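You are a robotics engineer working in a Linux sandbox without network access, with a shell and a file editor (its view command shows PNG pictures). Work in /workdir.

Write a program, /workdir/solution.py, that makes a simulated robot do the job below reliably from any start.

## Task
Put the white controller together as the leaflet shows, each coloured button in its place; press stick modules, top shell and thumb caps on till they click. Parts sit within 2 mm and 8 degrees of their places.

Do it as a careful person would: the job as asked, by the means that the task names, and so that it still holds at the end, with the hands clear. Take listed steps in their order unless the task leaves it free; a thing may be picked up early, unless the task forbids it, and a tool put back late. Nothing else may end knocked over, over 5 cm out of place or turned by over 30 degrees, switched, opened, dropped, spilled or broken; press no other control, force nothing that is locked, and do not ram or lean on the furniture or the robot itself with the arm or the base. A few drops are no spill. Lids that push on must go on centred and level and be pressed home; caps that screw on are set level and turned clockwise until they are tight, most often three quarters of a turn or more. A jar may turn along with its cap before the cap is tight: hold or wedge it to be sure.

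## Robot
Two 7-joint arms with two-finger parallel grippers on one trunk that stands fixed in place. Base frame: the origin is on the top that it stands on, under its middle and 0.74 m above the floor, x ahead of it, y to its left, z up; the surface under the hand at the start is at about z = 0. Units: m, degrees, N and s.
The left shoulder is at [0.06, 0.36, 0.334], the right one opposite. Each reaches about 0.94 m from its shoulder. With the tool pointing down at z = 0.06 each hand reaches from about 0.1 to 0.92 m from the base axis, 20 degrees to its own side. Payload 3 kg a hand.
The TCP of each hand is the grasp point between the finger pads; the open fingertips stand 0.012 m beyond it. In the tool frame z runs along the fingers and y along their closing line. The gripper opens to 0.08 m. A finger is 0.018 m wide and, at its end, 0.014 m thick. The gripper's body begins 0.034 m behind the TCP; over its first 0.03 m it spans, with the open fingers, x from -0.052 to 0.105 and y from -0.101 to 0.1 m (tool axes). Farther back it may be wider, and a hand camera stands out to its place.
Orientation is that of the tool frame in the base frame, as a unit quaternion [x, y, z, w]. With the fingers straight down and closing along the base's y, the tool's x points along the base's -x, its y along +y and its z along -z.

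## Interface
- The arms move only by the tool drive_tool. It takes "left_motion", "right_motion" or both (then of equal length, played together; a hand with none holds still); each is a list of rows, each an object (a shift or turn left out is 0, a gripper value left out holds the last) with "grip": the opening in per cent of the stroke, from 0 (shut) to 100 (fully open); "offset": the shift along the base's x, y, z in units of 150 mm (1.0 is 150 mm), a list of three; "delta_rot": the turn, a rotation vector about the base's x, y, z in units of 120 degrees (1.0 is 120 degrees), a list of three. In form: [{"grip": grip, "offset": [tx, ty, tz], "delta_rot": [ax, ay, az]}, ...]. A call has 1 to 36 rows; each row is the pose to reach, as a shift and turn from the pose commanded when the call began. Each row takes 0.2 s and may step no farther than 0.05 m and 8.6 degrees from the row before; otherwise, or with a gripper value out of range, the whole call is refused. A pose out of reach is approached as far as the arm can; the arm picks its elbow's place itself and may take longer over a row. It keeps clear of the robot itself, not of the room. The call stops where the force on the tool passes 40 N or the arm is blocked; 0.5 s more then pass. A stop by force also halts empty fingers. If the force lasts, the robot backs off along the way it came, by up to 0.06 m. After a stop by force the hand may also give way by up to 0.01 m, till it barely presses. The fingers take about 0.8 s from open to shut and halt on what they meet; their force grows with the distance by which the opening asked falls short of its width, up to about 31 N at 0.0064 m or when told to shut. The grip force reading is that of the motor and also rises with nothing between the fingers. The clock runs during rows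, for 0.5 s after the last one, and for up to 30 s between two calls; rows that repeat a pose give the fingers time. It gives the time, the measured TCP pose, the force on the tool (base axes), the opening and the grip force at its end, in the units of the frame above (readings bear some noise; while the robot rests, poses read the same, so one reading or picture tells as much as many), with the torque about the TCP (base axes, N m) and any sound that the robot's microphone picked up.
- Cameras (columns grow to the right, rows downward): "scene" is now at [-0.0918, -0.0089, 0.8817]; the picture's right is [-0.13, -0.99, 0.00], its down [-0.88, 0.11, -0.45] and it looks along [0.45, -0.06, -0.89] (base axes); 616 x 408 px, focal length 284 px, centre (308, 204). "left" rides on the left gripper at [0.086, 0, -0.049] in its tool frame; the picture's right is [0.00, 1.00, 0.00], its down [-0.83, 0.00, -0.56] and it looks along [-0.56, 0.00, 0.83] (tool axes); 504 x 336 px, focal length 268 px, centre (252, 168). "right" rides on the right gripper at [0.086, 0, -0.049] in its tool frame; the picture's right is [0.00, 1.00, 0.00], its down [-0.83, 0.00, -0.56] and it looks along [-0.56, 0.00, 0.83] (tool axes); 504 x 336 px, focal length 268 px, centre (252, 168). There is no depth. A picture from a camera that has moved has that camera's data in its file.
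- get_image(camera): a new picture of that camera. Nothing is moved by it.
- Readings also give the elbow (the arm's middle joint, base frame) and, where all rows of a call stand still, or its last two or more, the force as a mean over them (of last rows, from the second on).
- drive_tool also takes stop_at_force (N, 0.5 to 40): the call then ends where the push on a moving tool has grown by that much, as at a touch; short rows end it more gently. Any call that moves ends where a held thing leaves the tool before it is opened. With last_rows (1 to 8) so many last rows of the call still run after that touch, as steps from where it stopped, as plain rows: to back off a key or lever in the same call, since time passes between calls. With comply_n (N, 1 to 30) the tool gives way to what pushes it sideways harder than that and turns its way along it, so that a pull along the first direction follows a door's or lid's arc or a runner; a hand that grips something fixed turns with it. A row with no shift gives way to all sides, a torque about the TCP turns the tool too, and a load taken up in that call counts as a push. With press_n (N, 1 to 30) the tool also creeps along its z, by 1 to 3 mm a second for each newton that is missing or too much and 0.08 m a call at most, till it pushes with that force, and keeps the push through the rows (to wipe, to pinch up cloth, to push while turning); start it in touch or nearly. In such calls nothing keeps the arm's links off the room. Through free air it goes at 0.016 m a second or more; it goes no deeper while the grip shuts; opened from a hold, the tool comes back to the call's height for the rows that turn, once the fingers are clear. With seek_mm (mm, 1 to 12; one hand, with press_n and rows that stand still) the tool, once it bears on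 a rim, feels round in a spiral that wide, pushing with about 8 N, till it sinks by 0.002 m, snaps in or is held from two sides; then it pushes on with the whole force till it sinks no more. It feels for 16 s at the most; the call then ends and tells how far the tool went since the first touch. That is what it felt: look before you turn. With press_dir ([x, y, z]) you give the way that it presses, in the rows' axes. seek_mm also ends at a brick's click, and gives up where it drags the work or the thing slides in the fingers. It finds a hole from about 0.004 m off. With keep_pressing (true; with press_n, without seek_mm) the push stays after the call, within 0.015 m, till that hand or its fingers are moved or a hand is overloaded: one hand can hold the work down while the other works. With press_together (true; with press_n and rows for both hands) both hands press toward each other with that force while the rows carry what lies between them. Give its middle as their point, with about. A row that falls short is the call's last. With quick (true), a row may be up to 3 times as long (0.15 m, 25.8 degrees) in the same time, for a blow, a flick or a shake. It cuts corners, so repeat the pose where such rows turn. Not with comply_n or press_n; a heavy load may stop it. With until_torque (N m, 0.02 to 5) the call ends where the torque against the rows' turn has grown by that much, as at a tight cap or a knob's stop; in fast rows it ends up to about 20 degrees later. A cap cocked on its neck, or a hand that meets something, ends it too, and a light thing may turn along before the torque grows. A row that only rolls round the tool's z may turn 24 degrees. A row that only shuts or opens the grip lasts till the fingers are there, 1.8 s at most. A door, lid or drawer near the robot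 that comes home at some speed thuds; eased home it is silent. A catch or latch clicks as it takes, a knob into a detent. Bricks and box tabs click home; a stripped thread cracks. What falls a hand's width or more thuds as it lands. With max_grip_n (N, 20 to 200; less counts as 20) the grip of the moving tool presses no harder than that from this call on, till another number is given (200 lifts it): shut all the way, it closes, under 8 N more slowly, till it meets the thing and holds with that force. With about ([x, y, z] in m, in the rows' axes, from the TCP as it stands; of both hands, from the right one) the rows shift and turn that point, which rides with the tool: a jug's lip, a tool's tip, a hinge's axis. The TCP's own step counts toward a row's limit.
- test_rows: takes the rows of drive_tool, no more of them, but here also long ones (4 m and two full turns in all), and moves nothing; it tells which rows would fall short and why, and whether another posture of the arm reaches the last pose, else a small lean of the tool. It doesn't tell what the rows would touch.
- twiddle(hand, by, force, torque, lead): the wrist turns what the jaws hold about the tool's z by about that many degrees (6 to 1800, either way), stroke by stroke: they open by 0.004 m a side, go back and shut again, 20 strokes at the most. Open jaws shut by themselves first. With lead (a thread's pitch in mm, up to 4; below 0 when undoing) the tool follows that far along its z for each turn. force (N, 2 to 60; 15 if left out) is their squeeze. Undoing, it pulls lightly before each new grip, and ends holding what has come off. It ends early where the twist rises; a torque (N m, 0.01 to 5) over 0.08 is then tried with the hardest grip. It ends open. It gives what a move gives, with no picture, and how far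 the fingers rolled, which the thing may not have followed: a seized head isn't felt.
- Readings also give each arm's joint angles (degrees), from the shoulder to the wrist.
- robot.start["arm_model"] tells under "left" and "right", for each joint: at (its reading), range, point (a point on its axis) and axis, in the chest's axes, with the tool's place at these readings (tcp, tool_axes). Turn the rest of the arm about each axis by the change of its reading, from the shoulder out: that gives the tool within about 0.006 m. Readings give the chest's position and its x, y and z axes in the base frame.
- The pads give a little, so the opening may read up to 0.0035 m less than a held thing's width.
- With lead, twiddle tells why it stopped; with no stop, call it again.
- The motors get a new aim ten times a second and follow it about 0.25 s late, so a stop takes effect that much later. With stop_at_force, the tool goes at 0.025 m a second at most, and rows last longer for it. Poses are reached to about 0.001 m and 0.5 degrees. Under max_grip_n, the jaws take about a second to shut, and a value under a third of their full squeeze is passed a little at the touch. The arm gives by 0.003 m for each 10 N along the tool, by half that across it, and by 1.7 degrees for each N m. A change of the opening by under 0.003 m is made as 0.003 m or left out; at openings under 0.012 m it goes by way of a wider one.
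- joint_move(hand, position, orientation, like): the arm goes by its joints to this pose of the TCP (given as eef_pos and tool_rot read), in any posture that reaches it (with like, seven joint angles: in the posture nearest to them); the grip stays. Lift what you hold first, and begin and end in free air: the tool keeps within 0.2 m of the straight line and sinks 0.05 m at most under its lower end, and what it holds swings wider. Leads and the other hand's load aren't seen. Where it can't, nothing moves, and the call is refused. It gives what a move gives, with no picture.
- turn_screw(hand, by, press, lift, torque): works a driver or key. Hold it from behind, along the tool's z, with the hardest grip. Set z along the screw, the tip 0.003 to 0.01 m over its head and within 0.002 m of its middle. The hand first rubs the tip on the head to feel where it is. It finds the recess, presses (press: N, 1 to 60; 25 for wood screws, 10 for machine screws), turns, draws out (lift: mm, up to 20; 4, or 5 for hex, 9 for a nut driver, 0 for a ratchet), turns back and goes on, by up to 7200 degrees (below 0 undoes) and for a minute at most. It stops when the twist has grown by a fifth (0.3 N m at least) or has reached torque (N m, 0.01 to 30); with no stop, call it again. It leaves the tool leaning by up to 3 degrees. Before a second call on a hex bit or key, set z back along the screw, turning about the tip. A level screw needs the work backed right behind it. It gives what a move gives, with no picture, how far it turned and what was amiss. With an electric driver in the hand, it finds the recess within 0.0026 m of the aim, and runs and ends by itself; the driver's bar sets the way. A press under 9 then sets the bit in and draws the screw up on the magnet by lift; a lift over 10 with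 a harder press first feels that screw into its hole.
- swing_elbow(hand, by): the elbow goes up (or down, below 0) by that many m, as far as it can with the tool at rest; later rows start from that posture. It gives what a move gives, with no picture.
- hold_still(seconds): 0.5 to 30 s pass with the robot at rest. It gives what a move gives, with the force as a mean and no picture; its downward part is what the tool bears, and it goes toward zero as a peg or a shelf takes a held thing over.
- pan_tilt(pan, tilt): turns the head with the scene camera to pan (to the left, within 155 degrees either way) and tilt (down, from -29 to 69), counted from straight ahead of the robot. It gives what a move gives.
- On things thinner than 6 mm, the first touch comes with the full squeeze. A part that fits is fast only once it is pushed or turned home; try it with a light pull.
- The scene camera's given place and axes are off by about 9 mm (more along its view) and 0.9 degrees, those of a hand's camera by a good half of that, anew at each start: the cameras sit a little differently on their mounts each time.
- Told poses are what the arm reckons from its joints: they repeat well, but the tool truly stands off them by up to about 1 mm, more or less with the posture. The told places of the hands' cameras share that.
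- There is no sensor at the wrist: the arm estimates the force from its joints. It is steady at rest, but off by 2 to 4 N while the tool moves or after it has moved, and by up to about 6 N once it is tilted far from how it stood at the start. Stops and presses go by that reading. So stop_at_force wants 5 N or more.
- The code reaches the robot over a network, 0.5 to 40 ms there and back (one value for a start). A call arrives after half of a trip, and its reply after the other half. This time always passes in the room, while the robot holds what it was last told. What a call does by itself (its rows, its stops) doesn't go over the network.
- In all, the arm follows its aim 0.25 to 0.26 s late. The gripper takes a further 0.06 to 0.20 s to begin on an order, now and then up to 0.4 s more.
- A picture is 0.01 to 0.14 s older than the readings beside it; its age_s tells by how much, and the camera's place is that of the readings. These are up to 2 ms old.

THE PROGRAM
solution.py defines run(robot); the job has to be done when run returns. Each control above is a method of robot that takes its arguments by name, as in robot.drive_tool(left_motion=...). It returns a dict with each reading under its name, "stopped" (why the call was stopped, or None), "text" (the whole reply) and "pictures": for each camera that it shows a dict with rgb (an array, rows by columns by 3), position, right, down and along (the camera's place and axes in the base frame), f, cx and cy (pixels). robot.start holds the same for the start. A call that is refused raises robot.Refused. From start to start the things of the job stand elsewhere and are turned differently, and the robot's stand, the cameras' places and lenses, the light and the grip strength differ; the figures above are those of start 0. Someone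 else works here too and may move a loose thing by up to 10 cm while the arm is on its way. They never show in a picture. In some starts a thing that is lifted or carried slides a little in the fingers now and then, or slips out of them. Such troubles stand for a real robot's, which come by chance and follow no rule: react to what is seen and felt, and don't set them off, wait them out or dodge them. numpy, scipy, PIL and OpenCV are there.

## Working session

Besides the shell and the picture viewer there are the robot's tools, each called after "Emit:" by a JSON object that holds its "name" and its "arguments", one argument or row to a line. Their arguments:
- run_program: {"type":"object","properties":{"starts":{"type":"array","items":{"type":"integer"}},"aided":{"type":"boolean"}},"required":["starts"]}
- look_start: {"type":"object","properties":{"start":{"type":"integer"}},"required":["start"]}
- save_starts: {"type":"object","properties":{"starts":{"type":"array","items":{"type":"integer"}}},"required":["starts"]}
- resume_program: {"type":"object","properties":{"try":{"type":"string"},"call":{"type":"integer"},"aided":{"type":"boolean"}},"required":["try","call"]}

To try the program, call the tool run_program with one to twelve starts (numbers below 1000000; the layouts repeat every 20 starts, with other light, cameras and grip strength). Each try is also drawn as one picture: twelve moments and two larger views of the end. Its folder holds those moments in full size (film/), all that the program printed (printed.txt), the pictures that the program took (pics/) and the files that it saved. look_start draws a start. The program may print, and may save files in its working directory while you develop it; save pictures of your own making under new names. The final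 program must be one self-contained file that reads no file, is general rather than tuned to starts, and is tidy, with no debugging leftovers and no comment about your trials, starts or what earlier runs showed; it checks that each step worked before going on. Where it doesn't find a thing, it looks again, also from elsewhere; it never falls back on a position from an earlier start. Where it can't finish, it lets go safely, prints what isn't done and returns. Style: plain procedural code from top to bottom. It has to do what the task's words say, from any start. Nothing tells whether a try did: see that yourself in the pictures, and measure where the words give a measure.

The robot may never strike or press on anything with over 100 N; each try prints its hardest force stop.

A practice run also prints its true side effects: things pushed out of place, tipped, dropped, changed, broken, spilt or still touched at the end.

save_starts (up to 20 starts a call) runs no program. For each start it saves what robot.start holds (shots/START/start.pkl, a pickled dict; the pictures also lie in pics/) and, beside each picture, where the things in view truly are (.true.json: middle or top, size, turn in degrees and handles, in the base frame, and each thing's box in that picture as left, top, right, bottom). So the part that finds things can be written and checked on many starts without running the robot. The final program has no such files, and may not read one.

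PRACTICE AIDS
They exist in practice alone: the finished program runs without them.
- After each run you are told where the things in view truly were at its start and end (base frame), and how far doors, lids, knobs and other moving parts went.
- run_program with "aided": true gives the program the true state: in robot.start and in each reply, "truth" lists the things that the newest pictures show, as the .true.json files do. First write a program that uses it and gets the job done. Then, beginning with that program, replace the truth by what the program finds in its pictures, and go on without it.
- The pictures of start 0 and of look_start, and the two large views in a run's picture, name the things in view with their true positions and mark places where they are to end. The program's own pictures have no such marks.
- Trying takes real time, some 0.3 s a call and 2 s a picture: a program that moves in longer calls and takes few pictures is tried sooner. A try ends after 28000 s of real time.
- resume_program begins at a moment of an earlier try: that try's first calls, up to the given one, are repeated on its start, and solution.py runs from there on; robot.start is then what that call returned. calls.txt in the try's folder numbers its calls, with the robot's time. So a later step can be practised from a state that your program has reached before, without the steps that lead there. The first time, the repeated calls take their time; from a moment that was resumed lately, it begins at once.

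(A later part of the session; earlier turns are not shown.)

```bash
cd /workdir; cat src/0_head.py src/a_geom.py src/d_arm.py
```

```text
from contextlib import suppress
from functools import partial
from itertools import accumulate, permutations, product

import cv2
import numpy as np
from numpy.linalg import inv, norm, pinv
from scipy import ndimage
from scipy.optimize import least_squares
from scipy.spatial import cKDTree
from scipy.spatial.transform import Rotation


class Record:
    def __init__(self, **fields):
        self.__dict__.update(fields)


class Stuck(Exception):
    """The job cannot go on."""


VOXEL = 0.4
UPPER_ARM, FOREARM = 326.6, 392.8
SIDE = {'left': 1, 'right': -1}
DOWN = np.diag([-1.0, 1.0, -1.0, 1.0])
CAMERA = np.array([[0, -0.8271, -0.5621, 86], [1, 0, 0, 0], [0, -0.5621, 0.8271, -49], [0, 0, 0, 1]])
TRAY_SIZE, TRAY_MIDDLE = np.array([540.0, 260.0, 7.05]), np.array([0.0, 7.0, 0.0])
LEAFLET_SIZE = (420.0, 302.0)
LEANS = (-32, 51)
BODY_RADIUS = 107.0
HIGH = 180.0
SLOWLY = (3, 3, 3, 2, 2, 2, 1.5, 1.5)
state = Record(mount=dict.fromkeys(SIDE, CAMERA), white=dict.fromkeys(SIDE, np.zeros(3)), leaflet=None, things=[],
               seats=[], failed=[], refuted=[], hand='right', load=None, inspected=None, clicked=False, misses=0)
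# ---------------------------------------------------------------- geometry

def frame(position=(0, 0, 0), rotvec=(0, 0, 0)):
    """A 4 x 4 pose from a shift (mm) and a rotation vector (degrees)."""
    pose = np.eye(4)
    pose[:3, :3] = cv2.Rodrigues(np.radians(np.asarray(rotvec, float)))[0]
    pose[:3, 3] = position
    return pose


def flat(x, y, z=0.0, yaw=0.0):
    return frame((x, y, z), (0, 0, yaw))


def apply(pose, points):
    return np.asarray(points, float) @ pose[:3, :3].T + pose[:3, 3]


def rotvec_of(pose):
    return Rotation.from_matrix(pose[:3, :3]).as_rotvec(degrees=True)


def yaw_of(pose):
    return np.degrees(np.arctan2(pose[1, 0] - pose[0, 1], pose[0, 0] + pose[1, 1]))


def tilt_of(pose):
    return np.degrees(np.arccos(np.clip(pose[2, 2], -1, 1)))


def heading(vector):
    return np.degrees(np.arctan2(vector[1], vector[0]))


def wrap(angle, period=360.0):
    return (angle + period / 2) % period - period / 2


def unit(vectors):
    return vectors / np.maximum(norm(vectors, axis=-1, keepdims=True), 1e-9)


def nudged(pose, change, pivot=(0, 0, 0)):
    """The pose shifted by change[:3] and turned by change[3:6] about one of its own points, in the outer axes."""
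    centre = apply(pose, pivot)
    return frame(centre + change[:3], change[3:6]) @ frame(-centre) @ pose


# ---------------------------------------------------------------- shapes of the parts

def rounded(corners):
    """The outline through corners (x, y, radius), listed anticlockwise."""
    corners = np.array(corners, float)
    points = []
    for before, (x, y, radius), after in zip(np.roll(corners, 1, 0), corners, np.roll(corners, -1, 0)):
        into, out = unit(np.array([x, y]) - before[:2]), unit(after[:2] - [x, y])
        bend = wrap(heading(out) - heading(into))
        inward = np.sign(bend) * np.array([-into[1], into[0]])
        centre = [x, y] - into * radius * np.tan(np.radians(abs(bend)) / 2) + inward * radius
        for share in np.linspace(0, 1, int(abs(bend) / 10) + 2 if radius else 1):
            angle = np.radians(heading(-inward) + share * bend)
            points.append(centre + radius * np.array([np.cos(angle), np.sin(angle)]))
    points = np.array(points)
    return points[norm(points - np.roll(points, 1, 0), axis=1) > 0.02]


def circle(radius, x=0.0, y=0.0):
    angles = np.linspace(0, 2 * np.pi, 40, endpoint=False)
    return np.c_[x + radius * np.cos(angles), y + radius * np.sin(angles)]


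def box(width, depth, x=0.0, y=0.0, yaw=0.0, radius=0.0):
    points = rounded([(i * width / 2, j * depth / 2, radius) for i, j in ((1, -1), (1, 1), (-1, 1), (-1, -1))])
    return points @ flat(0, 0, 0, yaw)[:2, :2].T + [x, y]


def cross(reach, half, x=0.0):
    arm = np.array([[reach, -half], [reach, half], [half, half]])
    return np.vstack([arm @ flat(0, 0, 0, yaw)[:2, :2].T for yaw in (0, 90, 180, 270)]) + [x, 4 if x else 0]


def inset(outline, by):
    along = unit(unit(np.roll(outline, -1, 0) - outline) + unit(outline - np.roll(outline, 1, 0)))
    return outline + by * np.c_[-along[:, 1], along[:, 0]]


def ribs(x, y, span, length, low, high, yaw=0.0):
    """The four ribs of a square socket, their middles span apart."""
    return [(box(1.5, length, *apply(flat(x, y, 0, yaw + side), (span / 2, 0, 0))[:2], yaw + side), low, high)
            for side in (0, 90, 180, 270)]


def edge_samples(solid, spacing):
    """Rows of point, tangent, the normals of the two faces that meet there, and whether they meet sharply."""
    outline, low, high, rise, bevel = (*solid, 0.0, 0.0)[:5]
    sides = unit(np.roll(outline, -1, 0) - outline) @ [[0, -1, 0], [1, 0, 0]]
    up = np.tile([0.0, 0.0, 1.0], (len(outline), 1))
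    slopes = unit(sides * rise + up * bevel)
    rims = [(outline, low, sides, -up), (inset(outline, bevel), high, slopes if rise else sides, up)]
    rows = []
    for rim, z, first, second in rims + ([(outline, high - rise, sides, slopes)] if rise else []):
        loop = np.c_[np.vstack([rim, rim[:1]]), np.full(len(rim) + 1, z)]
        lengths = np.r_[0, np.cumsum(norm(np.diff(loop, axis=0), axis=1))]
        for s in np.arange(spacing / 2, lengths[-1], spacing):
            k = np.searchsorted(lengths, s) - 1
            tangent = unit(loop[k + 1] - loop[k])
            rows.append(np.r_[loop[k] + tangent * (s - lengths[k]), tangent, first[k], second[k], first[k] @ second[k] < 0.8])
    for corner, side, before in zip(outline, sides, np.roll(sides, 1, 0)):
        for z in np.arange(low + 0.9, high - rise - 0.5, spacing) if high - low > 2.5 else ():
            rows.append(np.r_[corner, z, 0, 0, 1, side, before, side @ before < 0.8])
    return np.array(rows)


def build(solids, spacing=1.0):
    """Edge samples, a voxel grid, points inside and sparse points on the outside of a part made of prisms: (outline, low,
    high), and for a bevelled top also the bevel's height and width. Clockwise outlines are holes."""
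    rows = np.vstack([edge_samples(solid, spacing) for solid in solids])
    least, most = rows[:, :3].min(0), rows[:, :3].max(0)
    grid = np.zeros(((most - least + 2) / VOXEL).astype(int)[::-1], np.uint8)
    for solid in solids:
        outline, low, high, rise, bevel = (*solid, 0.0, 0.0)[:5]
        filled = cv2.contourArea(outline.astype(np.float32), True) > 0
        for z, layer in zip(least[2] - 1 + VOXEL * np.arange(len(grid)), grid):
            if low - VOXEL / 2 <= z <= high + VOXEL / 2:
                cut = inset(outline, np.interp(z, [high - rise, high], [0, bevel])) if rise else outline
                cv2.fillPoly(layer, [np.round((cut - least[:2] + 1) / VOXEL * 16).astype(np.int32)], int(filled), shift=4)
    grid = ndimage.binary_erosion(grid)
    cells = np.argwhere(grid)[:, ::-1]
    tops = np.argwhere(grid[:-1, ::10, ::10] & ~grid[1:, ::10, ::10])[:, ::-1] * [10, 10, 1] * VOXEL + least - 1
    corners = rows[np.unique(np.round(rows[:, :3] / 2), axis=0, return_index=True)[1], :3]
    return Record(points=rows[:, :3], tangents=rows[:, 3:6], first=rows[:, 6:9], second=rows[:, 9:12], sharp=rows[:, 12] > 0,
                  grid=grid, corner=least - 1, inside=np.random.default_rng(0).choice(cells, 80) * VOXEL + least - 1,
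                  sparse=np.vstack([corners, tops]), middle=(least + most) / 2, size=most - least,
                  radius=norm((most - least)[:2]) / 2)
# ---------------------------------------------------------------- moving the arms

def tool_at(position, yaw, lean=0.0):
    """A tool pose with the fingers down. At yaw 0 the camera is on the robot's side; lean raises the camera."""
    return frame(position, (0, 0, yaw)) @ frame(rotvec=(0, lean, 0)) @ DOWN


def tool_pose(hand):
    pose = frame(1000 * np.array(state.reading[hand + '_eef_pos']))
    pose[:3, :3] = Rotation.from_quat(state.reading[hand + '_tool_rot']).as_matrix()
    return pose


def shoulder(hand):
    return np.array([60.0, 360.0 * SIDE[hand], 334.0])


def easy_yaw(hand, position):
    """The yaw at which the wrist is in the middle of its range."""
    return heading(position - shoulder(hand)) - 45 * SIDE[hand]


def joints_for(hand, tool):
    """The places of the wrist and the elbow and the seven joint angles at this pose, with the elbow straight up."""
    rolls = np.radians(np.arange(-209, 120, 3.0))[:, None]
    axis, side = tool[:3, 2], SIDE[hand]
    outward = -np.cos(rolls) * tool[:3, 0] - side * np.sin(rolls) * tool[:3, 1]
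    wrist = tool[:3, 3] - 207 * axis - 88 * outward
    span = wrist - shoulder(hand)
    length, radial = norm(span, axis=1), unit(span * [1, 1, 0])
    at_wrist = np.arccos(np.clip((FOREARM ** 2 + length ** 2 - UPPER_ARM ** 2) / (2 * FOREARM * length), -1, 1))
    slope = (np.arccos(span[:, 2] / length) + at_wrist + np.radians(12.1))[:, None]
    forearm = np.sin(slope) * radial + np.cos(slope) * [0, 0, 1]
    hinge, across = np.cross(outward, axis), np.cross([0, 0, 1], radial)
    twist = np.degrees(np.arctan2((np.cross(across, hinge) * forearm).sum(1), (hinge * across).sum(1)))
    k = np.argmin(600 * abs((hinge * forearm).sum(1)) + abs(twist))
    at_elbow = np.arccos(np.clip((FOREARM ** 2 + UPPER_ARM ** 2 - length[k] ** 2) / (2 * FOREARM * UPPER_ARM), -1, 1))
    bend = 206.8 - np.degrees(at_elbow)
    lift = np.degrees(slope[k, 0]) - bend
    fold = np.degrees(np.arctan2(forearm[k] @ outward[k], forearm[k] @ axis))
    elbow = shoulder(hand) + radial[k] * UPPER_ARM * np.sin(np.radians(lift + 14.6))
    angles = [-side * heading(span[k]), lift, 0, bend, -side * twist[k], fold, np.degrees(rolls[k, 0])]
    return wrist[k], elbow, np.array(angles)


def arm_at(hand, angles):
    """The tool's pose, and the joints' axes and a point on each, at these joint angles."""
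    model, pose, axes, points = state.arms[hand], frame((0, 0, shoulder(hand)[2])), [], []
    for turn, axis, point in zip(angles - model['at'], np.array(model['axis']), 1000 * np.array(model['point'])):
        axes.append(pose[:3, :3] @ axis)
        points.append(apply(pose, point))
        pose = pose @ frame(point, axis * turn) @ frame(-point)
    tool = frame(1000 * np.array(model['tcp']))
    tool[:3, :3] = np.transpose(model['tool_axes'])
    return pose @ tool, np.array(axes), np.array(points)


def follow(hand, angles, pose):
    """The joint angles with which the arm gets from these to a pose near by: it changes them as little as it can."""
    for _ in range(2):
        tool, axes, points = arm_at(hand, angles)
        slopes = np.c_[np.cross(axes, tool[:3, 3] - points) / 1000, axes].T
        angles = angles + pinv(slopes) @ np.r_[np.degrees(pose - tool)[:3, 3] / 1000, rotvec_of(pose @ inv(tool))]
    return angles


def tool_numbers(hand, pose):
    """Position, lean (as a rotation vector, after the yaw) and yaw, the yaw counted the way the wrist can turn."""
    axis = np.cross([0, 0, -1.0], pose[:3, 2])
    lean = unit(axis) * np.degrees(np.arctan2(norm(axis), -pose[2, 2]))
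    middle = easy_yaw(hand, pose[:3, 3])
    yaw = middle + wrap(yaw_of(frame(rotvec=-lean) @ pose @ DOWN) - middle)
    return np.r_[pose[:3, 3], apply(flat(0, 0, 0, -yaw), lean), yaw]


def way_between(hand, start, goal, step=45.0):
    first = tool_numbers(hand, start)
    change = tool_numbers(hand, goal) - first
    rows = int(np.ceil(max(norm(change[:3]) / step, norm(change[3:]) / 7.5, 0.1)))
    stations = first + np.outer(np.arange(1, rows + 1) / rows, change)
    return [flat(*numbers[:3], numbers[6]) @ frame(rotvec=numbers[3:6]) @ DOWN for numbers in stations]


def rows_for(hand, poses, grip=None):
    aim = state.aim[hand]
    rows = [{'offset': list((pose[:3, 3] - aim[:3, 3]) / 150), 'delta_rot': list(rotvec_of(pose @ inv(aim)) / 120)}
            for pose in poses]
    return [dict(row, grip=float(np.clip(grip / 0.8, 0, 100))) for row in rows] if grip is not None else rows


def got_there(hand, goal, reading):
    """Take in the reading after a move. True if the tool is at the goal."""
    state.reading = reading
    state.clicked |= 'snap' in (reading.get('heard') or '')
    say(hand, '', goal)  #dev
    miss = inv(goal) @ tool_pose(hand)
    there = not reading.get('stopped') and norm(miss[:3, 3]) < 5 and norm(rotvec_of(miss)) < 3
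    state.aim[hand] = goal if there else tool_pose(hand)
    return there


def drive(hand, poses, grip=None, **options):
    """Play the poses, with the jaws going to grip (mm). True if the tool got to the last one."""
    for start in range(0, len(poses), 22):
        part = poses[start:start + 22]
        state.robot.what = 'drive %s' % (options or '')  #dev
        if not got_there(hand, part[-1], state.robot.drive_tool(**{hand + '_motion': rows_for(hand, part, grip)}, **options)):
            return False
    return True


def swing(hand, goal):
    """Go to the goal by the joints, which also sets the elbow straight up. True if the tool got there."""
    try:
        state.robot.what = 'swing'  #dev
        reading = state.robot.joint_move(hand=hand, position=list(goal[:3, 3] / 1000), like=list(joints_for(hand, goal)[2]),
                                         orientation=list(Rotation.from_matrix(goal[:3, :3]).as_quat()))
    except state.robot.Refused:
        log('  swing refused')  #dev
        return False
    return got_there(hand, goal, reading)


def move(hand, *goals, grip=None, step=45.0, rest=0, **options):
    poses = [state.aim[hand]]
    for goal in goals:
        poses += way_between(hand, poses[-1], goal, step)
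    return drive(hand, poses[1:] + poses[-1:] * rest, grip, **options)


def shift(hand, x=0.0, y=0.0, z=0.0, **options):
    return move(hand, frame((x, y, z)) @ state.aim[hand], **options)


def opening(hand):
    return 1000 * state.reading[hand + '_finger_gap']


def hand_blocks(gap):
    """The hand as blocks (least corner, most corner) in the tool's frame; the first six are the fingers."""
    half = gap / 2
    finger = [((-9, half, -7), (9, half + 14, 12)), ((-10, half + 4, -18), (10, half + 21, -7)),
              ((-10.5, half + 4, -45), (10.5, half + 27, -18))]
    body = [((-22, -101, -110), (22, 101, -34)), ((-52, -18, -80), (-22, 18, -44)), ((-55, -55, -260), (55, 55, -110)),
            ((22, -16, -85), (78, 16, -36)), ((78, -22, -95), (105, 22, -55))]
    return np.array(finger + [((x0, -y1, z0), (x1, -y0, z1)) for (x0, y0, z0), (x1, y1, z1) in finger] + body)


def corners_of(blocks):
    return blocks[..., list(product((0, 1), repeat=3)), [0, 1, 2]].reshape(-1, 3)


def make_view(picture, camera):
    """A picture made ready for fitting. A hand camera's place is reckoned from the tool's reading."""
    told = frame(1000 * np.array(picture['position']))
    told[:3, :3] = Rotation.from_matrix(np.array([picture['right'], picture['down'], picture['along']]).T).as_matrix()
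    tones = cv2.GaussianBlur(np.sqrt(picture['rgb'].astype(np.float32) + 4), (0, 0), 0.7)
    grain = np.median(norm(tones[1:-1, 2:] - tones[1:-1, :-2], axis=2)) / 2
    view = Record(camera=camera, told=told, focal=picture['f'], rgb=picture['rgb'], tones=tones, fields={},
                           centre=np.array([picture['cx'], picture['cy']]) - 0.5, noise=2.5 * grain + 0.03)
    covered = np.pad(np.zeros(np.subtract(tones.shape[:2], 2), np.uint8), 1, constant_values=1)
    if camera in SIDE:
        view.told = told @ inv(CAMERA)
        view.told[:3, 3] = tool_pose(camera)[:3, 3]
        for block in hand_blocks(opening(camera))[:6]:
            pixels = project(view, apply(inv(state.mount[camera]), corners_of(block)))
            cv2.fillConvexPoly(covered, cv2.convexHull(pixels.round().astype(np.int32)), 1)
    view.free = 1.0 - cv2.dilate(covered, np.ones((5, 5), np.uint8)).astype(np.float32)
    return view


def photo(camera):
    return make_view(state.robot.get_image(camera=camera)['pictures'][camera], camera)


def viewing_pose(target, yaw, lean, distance, lowest=50.0):
    """The tool pose whose camera has the target in the middle of its picture."""
    pose = tool_at((0, 0, 0), yaw, lean)
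    sight, lens = (pose @ CAMERA)[:3, 2:].T
    position = np.asarray(target, float) - lens - sight * distance
    return frame(position + sight * max(lowest - position[2], 0) / sight[2]) @ pose
```

```bash
cd /workdir; cat src/b_models.py src/b_parts.py src/c_fit.py
```

```text
def make_shapes():
    half = [(35.6, -29, 8), (45.0, -77.3, 18.95), (82.3, -70.0, 18.95), (70, -6.5, 20), (70, 29, 17)]
    outline = rounded(half + [(-x, y, radius) for x, y, radius in half[::-1]])
    lower = [(outline, 0, 12.6), (inset(outline, 2.4)[::-1], 2.9, 12.6)]
    for x in (-58.5, 58.5):
        lower += [(circle(12.6, x, -48), 2.9, 8.5), (circle(10.5, x, -48)[::-1], 2.9, 8.5, 0.8, 0.7)]
    lower += [(circle(3.5, x, y), 2.9, 13.7) for x, y in ((-54, 9), (54, 9), (-31.8, -18), (31.8, -18))]
    lower += [(circle(3.9, x, 20), 2.9, 13.7) for x in (-30, 24)] + [(circle(1.5, x, 20), 13.7, 19.5) for x in (-30, 24)]
    lower += [(box(32, 1.4, 0, y), 2.9, 6.2) for y in (-19.3, 13.3)] + [(box(1.4, 21, x, -3), 2.9, 6.2) for x in (-24.6, 24.6)]
    lower += [(box(14, 2, 0, -25.3), 9.3, 16.6)] + [(box(12, 2, x, 25.2), 9.3, 16.6) for x in (-44, 44)] + [(box(2, 12, x, 3), 9.3, 16.6) for x in (-66.1, 66.1)]
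    top = [(outline, 0, 18.3), (cross(12.8, 4.7, -42)[::-1], 15.7, 18.3)] + [(circle(7.9, x, -13)[::-1], 15.7, 18.3) for x in (-15, 15)]
    top += [(circle(5.5, x, y)[::-1], 15.7, 18.3) for x, y in ((29.5, 4), (54.5, 4), (42, 16.5), (42, -8.5))]
    board = [(box(126.3, 46.3, 0, 0.22, radius=10), 1.3, 3.6)] + [(circle(2.1, x, 20)[::-1], 1.3, 3.6) for x in (-30, 24)]
    board += ribs(-42, 4, 24.6, 15, 3.6, 6.1) + ribs(-15, -13, 18.3, 11, 3.6, 5.6) + ribs(15, -13, 18.3, 11, 3.6, 5.6) + ribs(42, 4, 35.4, 14, 3.6, 6.1, 45)
    board += [(box(11, 11, -3, 11), 3.6, 4.2), (box(9, 6, -3, 20), 3.6, 4.6), (box(60, 20), 0, 1.3)]
    weight = np.vstack([(-1.6, -7.9), circle(8.05)[np.r_[-10:11]], (-1.6, 7.9)])
    motor = [(circle(10), 0, 18, 0.7, 0.7), (circle(10.02), 10.5, 14.2), (weight, 19, 23.8)]
    module = [(box(16, 16), 0, 11.5), (box(9, 16.1), 3, 10), (box(16.1, 9), 3, 10), (box(12, 12), 11.5, 12), (circle(3.4), 12, 15.5), (circle(2.0), 15.5, 22)]
    pad = [(box(32.7, 32.7, yaw=45, radius=7.4), 0, 2)]
    for x, y in ((12.5, 0), (0, 12.5), (-12.5, 0), (0, -12.5)):
        pad += [(circle(7.2, x, y), 2, 6.3), (circle(5.0, x, y)[::-1], 2, 6.3, 0.8, 0.7)]
    return {'lower shell': build(lower, 2.0), 'top shell': build(top, 2.0), 'board': build(board, 1.5),
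            'battery': build([(box(46, 30, radius=0.5), 0, 8)]), 'motor': build(motor), 'motor mark': build([(weight, 23.4, 23.8)], 0.5), 'module': build(module, 0.7),
            'direction pad': build([(box(22.2, 22.2, radius=1.5), 0, 2.5), (cross(12, 4), 2.5, 18.5)]), 'button pad': build(pad),
            'button': build([(circle(4.5), 0, 17, 2.0, 1.0)], 0.7),
            'cap': build([(circle(6), 0, 10), (circle(9.5), 10, 14.4, 1.5, 1.4)], 0.7)}
def make_kinds():
    """The kinds of part. colours: see colours_of; period: the turn that leaves the part alike; tilts: those at which
    it can rest; grips: direction, width and place along the fingers' face, and spare ones that serve only for moving
    it; patch: half width, foot and top of the face that the fingers press on; tips and offsets: where the fingertips
    may be when it is put in; entry: the height from which it engages; seeks: whether it may be rubbed on its seat's
    rim to find the way in; mark: the piece of a round part that shows its turn."""
    def kind(name, colours, period, tilts=(0,), grips=(), patch=None, tips=(), offsets=(0,), entry=0.0, clicks=False,
             spare=()):
        return Record(name=name, shape=shapes['button' if name.endswith(' button') else name], period=period,
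                      colours=np.reshape(colours, (-1, 3)), tilts=tilts, grips=grips, patch=patch, tips=tips,
                      offsets=offsets, entry=entry, clicks=clicks, spare=spare, mark=shapes.get(name + ' mark'),
                      seeks=name not in ('top shell', 'cap') and not name.endswith(' button'))

    def square(width, depth=None):
        return [(turn, depth if depth and turn % 180 else width, 0) for turn in range(0, 360, 90)]

    def all_round(width):
        return [(turn, width, 0) for turn in range(0, 360, 15)]

    shapes = make_shapes()
    hues = {'teal': (-0.65, -0.72, 0), 'yellow': (-0.45, 0.25, -1.24), 'purple': (-0.55, 0.31, 0.63), 'orange': (-0.6, 0.61, -0.7)}
    kinds = [
        kind('lower shell', (-0.9, 0, 0), 360),
        kind('top shell', (0.3, 0.04, -0.07), 360, (0,), square(58)[1::2], (6, 0, 18), (6,), (0, 14, -14), 8, True),
        kind('board', (-0.6, -0.6, -0.34), 360, (0,), square(46.3)[1::2], (6, 1.3, 3.6), (0.9,), (20, -20, 26, -26), 6.5),
        kind('battery', (-0.3, -0.4, 0.42), 180, (0,), square(46, 30), (15, 0, 8), (4,), (0, 4, -4), 3.5),
        kind('motor', [(-0.25, 0.2, -0.45), (-0.2, 0.15, -0.25), (-0.1, 0.15, -0.1)], 360, (0, 90),
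             all_round(20), (0, 0, 18), (11,), (0, 3, -3), 6),
        kind('module', [(-0.05, 0.01, -0.08), (-0.1, -0.12, -0.15)], 90, (0, 90), square(16), (8, 0, 11.5), (3.5, 6), (0, 3, -3), 3, True),
        kind('direction pad', (-0.8, 0.02, 0), 90, (0, 90, 180), square(24), (4, 2.5, 18.5), (6, 10), (0, 3, -3), 3),
        kind('button pad', (0.15, 0.02, -0.07), 90, (0, 180), square(39.4), (0, 0, 6.3), (1.8, 3), (0, 3, -3), 3,
             spare=[(turn, 32.1, place) for turn in range(45, 360, 90) for place in (-8.84, 8.84)]),
        kind('cap', (-1.25, 0.03, -0.02), 15, (0, 71, 180), all_round(19), (0, 9, 13), (6, 8.5), (0, 2, -2), 7, True)]
    kinds += [kind(hue + ' button', colour, 15, (0, 90, 180), all_round(9), (0, 0, 15), (7, 10),
                   (0, 3.5, -3.5), 5) for hue, colour in hues.items()]
    return {kind.name: kind for kind in kinds}
# ---------------------------------------------------------------- fitting shapes to pictures

def project(view, points):
    """Pixels of points given in the camera's frame."""
    return points[..., :2] / np.maximum(points[..., 2:], 1.0) * view.focal + view.centre


def camera_of(view):
    return view.told @ state.mount[view.camera]


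def lookup(image, pixels, border=cv2.BORDER_REPLICATE):
    pixels = np.asarray(pixels, np.float32)
    if pixels.ndim == 2:
        return lookup(image, pixels[:, None], border)[:, 0]
    return cv2.remap(image, pixels, None, cv2.INTER_LINEAR, borderMode=border)


def hidden(shape, points, eye, reach=24.0):
    """Which of the points the shape hides from the eye; all in the shape's frame."""
    steps = np.r_[np.arange(0.8, 5, 0.6), np.arange(5, 24, 1.0), np.arange(24, reach, 1.8)]
    rays = points[:, None] + unit(eye - points)[:, None] * steps[:, None]
    cells = np.clip(np.round((rays - shape.corner) / VOXEL).astype(int), 0, np.array(shape.grid.shape[::-1]) - 1)
    return shape.grid[cells[..., 2], cells[..., 1], cells[..., 0]].any(1)


def visible_edges(shape, to_camera, view, others=(), count=2000):
    """Indices, pixels and picture normals of the edge samples in sight; the other things may hide some."""
    eye = inv(to_camera)[:3, 3]
    rays = eye - shape.points
    first, second = (shape.first * rays).sum(1) > 0, (shape.second * rays).sum(1) > 0
    index = np.flatnonzero((first != second) | (shape.sharp & first))
    index = index[::len(index) // (2 * count) + 1]
    index = index[~hidden(shape, shape.points[index], eye)]
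    for other in others:
        to_other = inv(view.told @ other.held if other is state.load else other.pose) @ camera_of(view)
        index = index[~hidden(other.kind.shape, apply(to_other @ to_camera, shape.points[index]), to_other[:3, 3], 130.0)]
    if not len(index):
        return index, np.zeros((0, 2)), np.zeros((0, 2))
    points = apply(to_camera, shape.points[index])
    pixels = project(view, points)
    along = project(view, points + 0.5 * shape.tangents[index] @ to_camera[:3, :3].T) - pixels
    keep = (lookup(view.free, pixels, cv2.BORDER_CONSTANT) > 0.99) & (points[:, 2] > 20)
    keep &= norm(along, axis=1) > 0.15 * view.focal / points[:, 2]
    return index[keep], pixels[keep], unit(along[keep])[:, ::-1] * [1, -1]


def find_edges(view, pixels, normals, reach):
    """For each pixel, how far along its normal the likeliest edge lies, and how clear it is (0 to 1)."""
    steps = np.arange(-reach - 1, reach + 1.01, 0.5)
    spots = pixels[:, None] + normals[:, None] * steps[:, None]
    along = normals[:, None, ::-1] * [1, -1]
    profile = sum(lookup(view.tones, spots + shift * along) for shift in (-1, 0, 1)) / 3
    slope = norm(profile[:, 2:] - profile[:, :-2], axis=2)
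    before, here, after = slope[:, :-2], slope[:, 1:-1], slope[:, 2:]
    steps = steps[2:-2]
    clear = here ** 2 / (here ** 2 + view.noise ** 2) * ((here >= before) & (here > after))
    best = np.argmax(clear * np.sqrt(here) * np.exp(-(steps / reach) ** 2 * 1.5), 1)
    pick = np.arange(len(pixels)), best
    fraction = (before[pick] - after[pick]) / np.minimum(before[pick] - 2 * here[pick] + after[pick], -1e-6) / 4
    return steps[best] + np.clip(fraction, -0.25, 0.25), clear[pick]


def robust_step(slopes, offsets, clears, scales, values, spread):
    """The change of the parameters that best takes up the offsets, paying less and less heed to those far off."""
    step = np.zeros(len(spread))
    for scale in scales:
        weights = clears / (1 + ((offsets - slopes @ step) / scale) ** 2) ** 2
        normal = slopes.T @ (slopes * weights[:, None]) + np.diag(spread ** -2)
        step = np.linalg.solve(normal, slopes.T @ (weights * offsets) - values / spread ** 2)
    return step


def fit_edges(shape, views, placed, spread, reaches=(5, 3, 2, 2, 1.5), others=(), start=None):
    """The parameters that lay the shape's edges on those in the views, and the share of edges matched; for that, each
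    view may shift a little. placed(parameters, view) is the shape's pose in that camera; spread is how far each
    parameter is likely to go."""
    spread = np.asarray(spread, float)
    values = np.zeros(len(spread)) if start is None else np.array(start, float)
    loose, sights = np.flatnonzero(spread > 0), []
    for reach in reaches:
        sights = []
        for view in views:
            index, pixels, normals = visible_edges(shape, placed(values, view), view, others)
            if len(index) >= 5:
                moved = [project(view, apply(placed(values + 0.01 * np.eye(len(spread))[k], view), shape.points[index]))
                         for k in loose]
                slopes = np.stack([((other - pixels) * normals).sum(1) / 0.01 for other in moved], 1)
                sights.append((slopes, *find_edges(view, pixels, normals, reach), normals))
        if not sights:
            return values, 0.0
        slopes, offsets, clears, _ = map(np.concatenate, zip(*sights))
        step = robust_step(slopes, offsets, clears, reach * np.array([1, 0.6, 0.4, 0.3]), values[loose], spread[loose])
        values[loose] += step
    shares = []
    for slopes, offsets, clears, normals in sights:
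        left = offsets - slopes @ step
        left -= normals @ robust_step(normals, left, clears, (1.5, 0.9, 0.6), np.zeros(2), np.full(2, 0.7))
        shares.append(clears ** 3 * np.exp(-(left / 0.9) ** 2))
    return values, float(np.concatenate(shares).mean())


def fit_pose(shape, views, pose, spread, reaches=(5, 3, 2, 2, 1.5), others=()):
    """The pose refined within the spread (three shifts, three turns, base axes), and the share of edges matched.
    The other things may hide parts of it."""
    def placed(values, view):
        return inv(camera_of(view)) @ nudged(pose, values, shape.middle)

    values, match = fit_edges(shape, views, placed, spread, reaches, others)
    return nudged(pose, values, shape.middle), match


def edge_field(view, blur):
    """The picture's edges as doubled-angle unit vectors, blurred by so many pixels."""
    if blur not in view.fields:
        gy, gx = np.gradient(view.tones, axis=(0, 1))
        power = (gx ** 2 + gy ** 2).sum(2)
        around = cv2.GaussianBlur(power, (0, 0), 2.0)
        weight = view.free / (0.5 * power + 0.5 * around + view.noise ** 2)
        field = np.dstack([(gx ** 2 - gy ** 2).sum(2) * weight, (2 * gx * gy).sum(2) * weight])
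        view.fields[blur] = cv2.GaussianBlur(field, (0, 0), blur)
    return view.fields[blur]


def scan(shape, views, poses, radius, step=1.0, count=120, others=()):
    """Slide each pose over the table within the radius; gives (score, pose) of each one's best place, best first."""
    line = np.arange(-int(radius / step), int(radius / step) + 1) * step
    shifts = np.array([(x, y) for x in line for y in line if np.hypot(x, y) <= radius], np.float32)
    found = []
    for pose in poses:
        scores = np.zeros(len(shifts))
        for view in views:
            to_camera = inv(camera_of(view))
            index, pixels, normals = visible_edges(shape, to_camera @ pose, view, others, count)
            if len(index) < 5:
                continue
            points = apply(to_camera @ pose, shape.points[index]).astype(np.float32)
            moved = project(view, points + (shifts @ to_camera[:3, :2].T.astype(np.float32))[:, None])
            blur = max(0.5, round(step * view.focal / points[:, 2].mean()) * 0.5)
            doubled = np.c_[normals[:, 0] ** 2 - normals[:, 1] ** 2, 2 * normals[:, 0] * normals[:, 1]]
            seen = lookup(edge_field(view, blur), moved, cv2.BORDER_CONSTANT)
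            scores += seen.reshape(len(shifts), -1) @ doubled.ravel().astype(np.float32) / len(index) / len(views)
        found.append((scores.max(), flat(*shifts[scores.argmax()]) @ pose))
    return sorted(found, key=lambda item: -item[0])


def fit_mount(hand, shape, views, pose):
    """Find how the hand's camera sits from views of one part; gives the part's pose and the share of edges matched."""
    def placed(values, view):
        return inv(view.told @ CAMERA @ frame(values[6:9], values[9:])) @ nudged(pose, values, shape.middle)

    def misses(values):
        offsets = [project(view, apply(placed(values, view), marks)) - seen for view, seen in zip(views, targets)]
        return np.r_[np.ravel(offsets), values / spread]

    marks, values = shape.points[::60], np.zeros(12)
    spread = np.array([8, 8, 6, 0.2, 0.2, 3, 4, 4, 6, 0.7, 0.7, 0.7])
    state.mount[hand] = CAMERA
    for radius, heights in ((18, (-9, -6, -3, 0, 3, 6, 9)), (4, (-2, 0, 2))):
        guess, targets = nudged(pose, values, shape.middle), []
        for view in views:
            tries = [nudged(guess, [0, 0, z, 0, 0, yaw], shape.middle) for z in heights for yaw in (-1.5, 0, 1.5)]
            single = fit_pose(shape, [view], scan(shape, [view], tries, radius)[0][1], [2, 2, 2, 0.2, 0.2, 1], (3, 2, 1.5))[0]
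            targets.append(project(view, apply(inv(camera_of(view)) @ single, marks)))
        start = least_squares(misses, values, loss='cauchy').x
        values, match = fit_edges(shape, views, placed, spread, (3, 2, 2, 1.5), start=start)
        state.mount[hand] = CAMERA @ frame(values[6:9], values[9:])
    return nudged(pose, values, shape.middle), match
```

```bash
cd /workdir; cat src/e_see.py
```

```text
# ---------------------------------------------------------------- finding things

def floor_at(points):
    """The height of the tray or the table under each point."""
    local = apply(inv(state.base), points) - TRAY_MIDDLE
    return state.base[2, 3] - TRAY_SIZE[2] * (np.abs(local[..., :2]) > TRAY_SIZE[:2] / 2).any(-1)


def pixels_of(view, points):
    return project(view, apply(inv(camera_of(view)), points))


def colours_of(view, points, blur=0.7):
    """Log lightness, log red to green and log blue to green at the points, against the tray's; and which are in sight."""
    if ('colour', blur) not in view.fields:
        logs = np.log(cv2.GaussianBlur(view.rgb.astype(np.float32), (0, 0), blur) + 6)
        view.fields['colour', blur] = logs @ np.float32([[1 / 3, 1, 0], [1 / 3, -1, -1], [1 / 3, 0, 1]])
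    pixels = pixels_of(view, points)
    seen = lookup(view.free, pixels, cv2.BORDER_CONSTANT) > 0.99
    return lookup(view.fields['colour', blur], pixels) - state.white[view.camera], seen


def balance_white(views):
    points = apply(state.base, [(u, v, 0) for u in range(-250, 251, 10) for v in range(-110, 121, 10)])
    samples = [colours[seen] for colours, seen in (colours_of(view, points) for view in views)]
    state.white[views[0].camera] = state.white[views[0].camera] + np.median(np.vstack(samples), 0)


def likeness(kind, colours, shaded=False):
    """How like the kind's the colours are, from 0 to 1; in the shade of the hand they are less sure."""
    shade, doubt = ((-0.3, 0, 0), (1.1, 0.09, 0.09)) if shaded else ((0, 0, 0), (0.4, 0.06, 0.06))
    misses = [norm((colours - colour - shade) / (doubt + norm(colour[1:]) * np.array([0, 0.17, 0.17])), axis=-1)
              for colour in kind.colours]
    return 1 / (1 + 0.25 * np.min(misses, 0) ** 2) ** 2


def colour_match(kind, views, pose):
    sights = [colours_of(view, apply(pose, kind.shape.inside)) for view in views]
    samples = np.vstack([colours[seen] for colours, seen in sights])
    shaded = min(view.told[2, 3] for view in views) < 110
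    return likeness(kind, samples.mean(0), shaded) if len(samples) > 20 else 0.0


def behind_leaflet(view, points):
    """Which of the points show against the leaflet or are hidden by it."""
    if state.leaflet is None:
        return np.zeros(points.shape[:-1], bool)
    eye, local = apply(inv(state.leaflet), camera_of(view)[:3, 3]), apply(inv(state.leaflet), points)
    share = eye[2] / np.maximum(eye[2] - local[..., 2], 1e-6)
    crossing = eye + (local - eye) * share[..., None]
    return (abs(crossing[..., 0]) < LEAFLET_SIZE[0] / 2) & (crossing[..., 1] > 8) & (crossing[..., 1] < LEAFLET_SIZE[1])


def table_cells():
    """Points a little above the floor, 2 mm apart, in rows along the tray."""
    u, v = np.meshgrid(np.arange(-480, 560, 2.0), np.arange(-260, 320, 2.0))
    points = apply(state.base, np.dstack([u, v, 0 * u]))
    points[..., 2] = floor_at(points) + 9
    return points


def contrast_map(views, window, kind=None):
    """How much each cell stands out from the floor around it (in the kind's colour, if one is given)."""
    points = table_cells()
    total, weight = 0, 1e-3
    for view in views:
        colours, seen = colours_of(view, points, 1.0)
        seen &= ~behind_leaflet(view, points)
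        coded = np.full(colours.shape, 128, np.uint8)
        for cells in (seen & (points[..., 2] == level) for level in np.unique(points[seen, 2])):
            coded[cells] = np.clip((colours[cells] - np.median(colours[cells], 0)) * 80 + 128.5, 0, 255)
        contrast = norm((coded - cv2.medianBlur(coded, window // 4 * 2 + 1).astype(float)) / 80 * [1, 3, 3], axis=2)
        share = seen * unit(camera_of(view)[:3, 3] - points)[..., 2] ** 4
        total = total + share * contrast ** 2 / (contrast ** 2 + 0.25 ** 2) * (likeness(kind, colours) if kind else 1)
        weight = weight + share
    lines = [cv2.morphologyEx(total / weight, cv2.MORPH_OPEN, np.ones(size)) for size in ((1, window // 2), (window // 2, 1))]
    return total / weight - np.maximum(*lines)


def likely_spots(kind, views, contrast, known):
    """The places where a blob of this kind's size and colour stands out, best first, away from the known things."""
    points, contrast = table_cells(), contrast.copy()
    for thing in known:
        cells = np.zeros(contrast.shape, np.uint8)
        for cell in (points_of(thing) - points[0, 0]) @ state.base[:3, :2] / 2:
            cv2.circle(cells, cell.round().astype(int).tolist(), 5 if thing.kind.name == 'lower shell' else 2, 1, -1)
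        contrast[ndimage.binary_fill_holes(cells)] = 0
    for hand in SIDE:
        contrast[norm((points - shoulder(hand))[..., :2], axis=2) < BODY_RADIUS - 10] = 0
    if state.leaflet is not None:
        across, _, out = np.moveaxis(apply(inv(state.leaflet), points), -1, 0)
        contrast[(abs(across) < LEAFLET_SIZE[0] / 2 + 5) & (out < 0)] = 0
    scale = 1 + np.sqrt(kind.shape.size[0] * kind.shape.size[1]) / 6
    blobs = cv2.GaussianBlur(contrast, (0, 0), scale) - cv2.GaussianBlur(contrast, (0, 0), 2 * scale)
    peaks = (blobs == ndimage.maximum_filter(blobs, int(2 * scale))) & (blobs > 0.025)
    ranks = [blob * colour_match(kind, views, frame(spot - kind.shape.middle)) for spot, blob in zip(points[peaks], blobs[peaks])]
    return [points[peaks][k] for k in np.argsort(ranks)[::-1] if ranks[k] > 0.004]


def resting_poses(kind, spot):
    """The ways in which such a part can rest at the spot: on the tray, on the table or across the tray's edge."""
    shape, step = kind.shape, min(20, 340 / kind.shape.size.max())
    around = spot + np.c_[circle(shape.radius + 6), np.zeros(40)]
    floors = floor_at(around)
    turns = [(flat(0, 0, 0, yaw) @ frame(rotvec=(0, tilt, 0)) @ flat(0, 0, 0, roll), floor)
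             for tilt in kind.tilts for yaw in np.arange(0, 360 if tilt % 180 else kind.period, step)
             for roll in range(0, kind.period if tilt % 180 else 1, 90) for floor in np.unique(floors)]
    if np.ptp(floors) and kind.name not in ('lower shell', 'top shell'):
        uphill = unit((around - spot).T @ (floors - floors.mean()))
        level = [turn for turn, floor in turns if floor == floors.min() and tilt_of(turn) < 1]
        for turn, angle in product(level, np.array([200, 400, 600, 800]) / shape.size[:2].min()):
            side = max(np.r_[turn[:3, :2].T, -turn[:3, :2].T], key=uphill.dot)
            turns += [(frame(rotvec=np.cross(rising, [0, 0, angle])) @ turn, floors.min())
                      for rising in (uphill, side) if angle < 40]
    return [flat(*spot[:2], floor) @ frame(-apply(turn, shape.middle) * [1, 1, 0] - [0, 0, apply(turn, shape.sparse)[:, 2].min()]) @ turn
            for turn, floor in turns]


def match_at(kind, views, spot, radius, step=1.5, hints=()):
    """The best fit of such a part near the spot, as a thing with a score from 0 to 1."""
    views = [view for view in views if colours_of(view, spot[None])[1][0]]
    found, tried = [Record(kind=kind, pose=flat(*spot), score=0.0)], []
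    for _, pose in scan(kind.shape, views, [*hints, *resting_poses(kind, spot)], radius, step) if views else ():
        level = tilt_of(pose) < 1
        alike = [other for other in tried if pose[:3, 2] @ other[:3, 2] > 0.95 and abs(pose[2, 3] - other[2, 3]) < 4
                 and level == (tilt_of(other) < 1)]
        if not alike and (level or len(tried) < 5):
            tried.append(pose)
            tilt = 0.3 if tilt_of(pose) % 180 < 1 else 4
            pose, match = fit_pose(kind.shape, views, pose, [3, 3, 0.3 + tilt / 4, tilt, tilt, 5], (3, 2, 1.5))
            floor = floor_at(apply(pose, kind.shape.middle))
            if tilt_of(pose) < 5 and abs(pose[2, 3] - floor) < 2:
                pose = flat(*pose[:2, 3], floor, yaw_of(pose))
            points = apply(pose, kind.shape.sparse)
            likely = np.mean(points[:, 2] > floor_at(points) - 1.5) * (0.85 if tilt_of(pose) > 135 else 1)
            score = match * colour_match(kind, views, pose) ** 0.5 * likely
            found.append(Record(kind=kind, pose=pose, score=score))
    state.tries = found  #dev
    return max(found, key=lambda thing: thing.score)


def match_anyhow(kind, views, spot, radius, hints=()):
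    """The best fit of such a part with its middle near the spot, at any height and leaning any way."""
    shape, step = kind.shape, 1 + kind.shape.radius / 35
    tries = [frame(spot + (0, 0, z) - apply(pose, shape.middle)) @ pose for pose in resting_poses(kind, spot) for z in (-4, 0, 4)]
    best = [pose for _, pose in scan(shape, views, tries, radius, step)[:6]]
    for lean in (20, 10, 5):
        tries = [nudged(pose, [0, 0, z, *turn, 0], shape.middle)
                 for pose in best for turn in [(0, 0), *circle(lean)[::5]] for z in (-lean / 4, 0, lean / 4)]
        best = [pose for _, pose in scan(shape, views, tries, 3 * step, step)[:5]]
    fits = [fit_pose(shape, views, pose, [2, 2, 2, 6, 6, 6], SLOWLY[2:]) for pose in [*hints, *best]]
    found = [Record(kind=kind, pose=pose, score=match * colour_match(kind, views, pose) ** 0.5) for pose, match in fits]
    for thing, twin in product(found, state.things):
        if twin.seated and twin.kind.shape is shape and norm(middle_of(thing) - middle_of(twin)) < 0.6 * shape.size[0] + 2:
            thing.score = 0.0
    return max(found, key=lambda thing: thing.score)


def with_true_turn(kind, views, pose):
    """The pose, turned so that the kind's mark fits, if it has one."""
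    if kind.mark is None:
        return pose
    fits = [fit_pose(kind.mark, views, pose @ flat(0, 0, 0, yaw), [1, 1, 1.2, 0, 0, 8], SLOWLY) for yaw in (-8, 0, 8)]
    return pose @ flat(0, 0, 0, yaw_of(inv(pose) @ max(fits, key=lambda fit: fit[1])[0]))


def find_stray(kind, views):
    """The likeliest part of this kind lying on or beside the assembly."""
    cells = apply(state.things[0].pose, np.moveaxis(np.mgrid[-110:111:2, -104:57:2, 3:46:2], 0, -1))
    sights = [colours_of(view, cells.reshape(len(cells), -1, 3), 1.5) for view in views]
    alike = np.prod([np.where(seen, likeness(kind, colours, True), 0.3) for colours, seen in sights], 0).reshape(cells.shape[:3])
    for thing in state.things:
        if thing.seated and thing.kind is kind:
            alike[norm(cells - middle_of(thing), axis=3) < kind.shape.size.max() / 2] = 0
    scale = np.minimum(kind.shape.size[0] / 7, (6, 6, 2))
    blobs = ndimage.gaussian_filter(alike, scale) - ndimage.gaussian_filter(alike, 2 * scale) / 2
    peaks = blobs == ndimage.maximum_filter(blobs, 4 * scale + 1)
    spots = cells[peaks][np.argsort(-blobs[peaks])[:6 if kind.shape.radius < 40 else 2]]
    state.spots = spots  #dev
    return max((match_anyhow(kind, views, spot, 5 + 0.4 * kind.shape.radius) for spot in spots), key=lambda thing: thing.score)


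def is_stray(thing):
    """True for a loose part that lies in the lower shell, on it or against it."""
    shell = state.things[0]
    return hidden(shell.kind.shape, apply(inv(shell.pose), points_of(thing)), np.array([0, 0, -1e6]), 70.0).any()


def points_of(thing):
    return apply(thing.pose, thing.kind.shape.sparse)


def middle_of(thing):
    return apply(thing.pose, thing.kind.shape.middle)


def find_leaflet(views):
    """The leaflet's pose: x along its foot, y up the sheet, z out of its face."""
    width, height = LEAFLET_SIZE
    panels = [(x, y, 100.8, 88) for x in (-151.2, -50.4, 50.4, 151.2) for y in (141, 228.5)]
    panels += [(x, 52, 201.6, 90) for x in (-100.8, 100.8)]
    sheet = build([(box(width, height, 0, height / 2), -1, 0)] + [(box(w, h, x, y), 0, 0.1) for x, y, w, h in panels], 6.0)
    guess = state.base @ flat(0, 180, -TRAY_SIZE[2])
    tries = [guess @ flat(0, 0, 0, yaw) @ frame(rotvec=(62, 0, 0)) for yaw in range(-12, 13, 3)]
    return fit_pose(sheet, views, scan(sheet, views, tries, 120, 4, 300)[0][1], [5, 5, 0.3, 0.1, 0.3, 1])


def overlap(first, second):
    reach = sum(np.sort(thing.kind.shape.size)[1] for thing in (first, second)) / 2
    return norm((middle_of(first) - middle_of(second))[:2]) < 0.65 * reach


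def find_parts(views, kinds, known):
    """The parts of these kinds (one entry for each part wanted) that the views show beside the known things."""
    candidates, contrast = [], contrast_map(views, 70)
    for kind in sorted({kind.name: kind for kind in kinds}.values(), key=lambda kind: -kind.shape.radius):
        large, sure = kind.shape.radius > 40, [thing for thing in candidates if thing.score > 0.5]
        for spot in likely_spots(kind, views, contrast_map(views, 400, kind) if large else contrast, known + sure)[:2 if large else 24]:
            thing = match_at(kind, views, spot, *((40, 3) if large else (min(5 + 0.9 * kind.shape.radius, 20), 1.5)))
            if any(other.kind is kind and overlap(thing, other) for other in state.refuted):
                thing.score *= 0.4
            candidates.append(thing)
            if thing.score > 0.5 and not any(overlap(thing, other) for other in sure):
                sure.append(thing)
            if sum(other.kind is kind for other in sure) >= kinds.count(kind):
                break
    found = []
    state.candidates = candidates  #dev
    for thing in sorted(candidates, key=lambda thing: -thing.score * thing.kind.shape.radius ** 0.2):
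        wanted = sum(other.kind is thing.kind for other in found) < kinds.count(thing.kind)
        if wanted and thing.score > 0.18 and not any(overlap(thing, other) for other in known + found):
            found.append(thing)
    return found


def read_buttons(views):
    """The kinds of button that the leaflet's view from above shows left, top, right and bottom, or None."""
    kinds = [kind for name, kind in state.kinds.items() if name.endswith(' button')]
    hues = unit(np.array([kind.colours[0, 1:] for kind in kinds]))
    dots = np.array([(-8.6, 0, 0), (0, 8.6, 0), (8.6, 0, 0), (0, -8.6, 0)]) + (129.5, 64.5, 0)
    shifts = np.array([(x, y, 0) for x in range(-12, 13) for y in range(-12, 13)])
    readings = []
    for view in views:
        colours, seen = colours_of(view, apply(state.leaflet, shifts[:, None] + dots))
        for order in permutations(range(4)):
            alike = np.exp(8 * ((unit(colours[..., 1:]) * hues[list(order)]).sum(2) - 1))
            strength = norm(colours[..., 1:], axis=2) * alike * seen
            readings.append(((strength.min(1) + strength.mean(1) / 2).max(), order))
    (best, order), *others = sorted(readings, reverse=True)
    log('dots', best, order, max(score for score, other in others if other != order))  #dev
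    clear = best > 0.3 and all(score < 0.85 * best for score, other in others if other != order)
    return [kinds[k] for k in order] if clear else None
```

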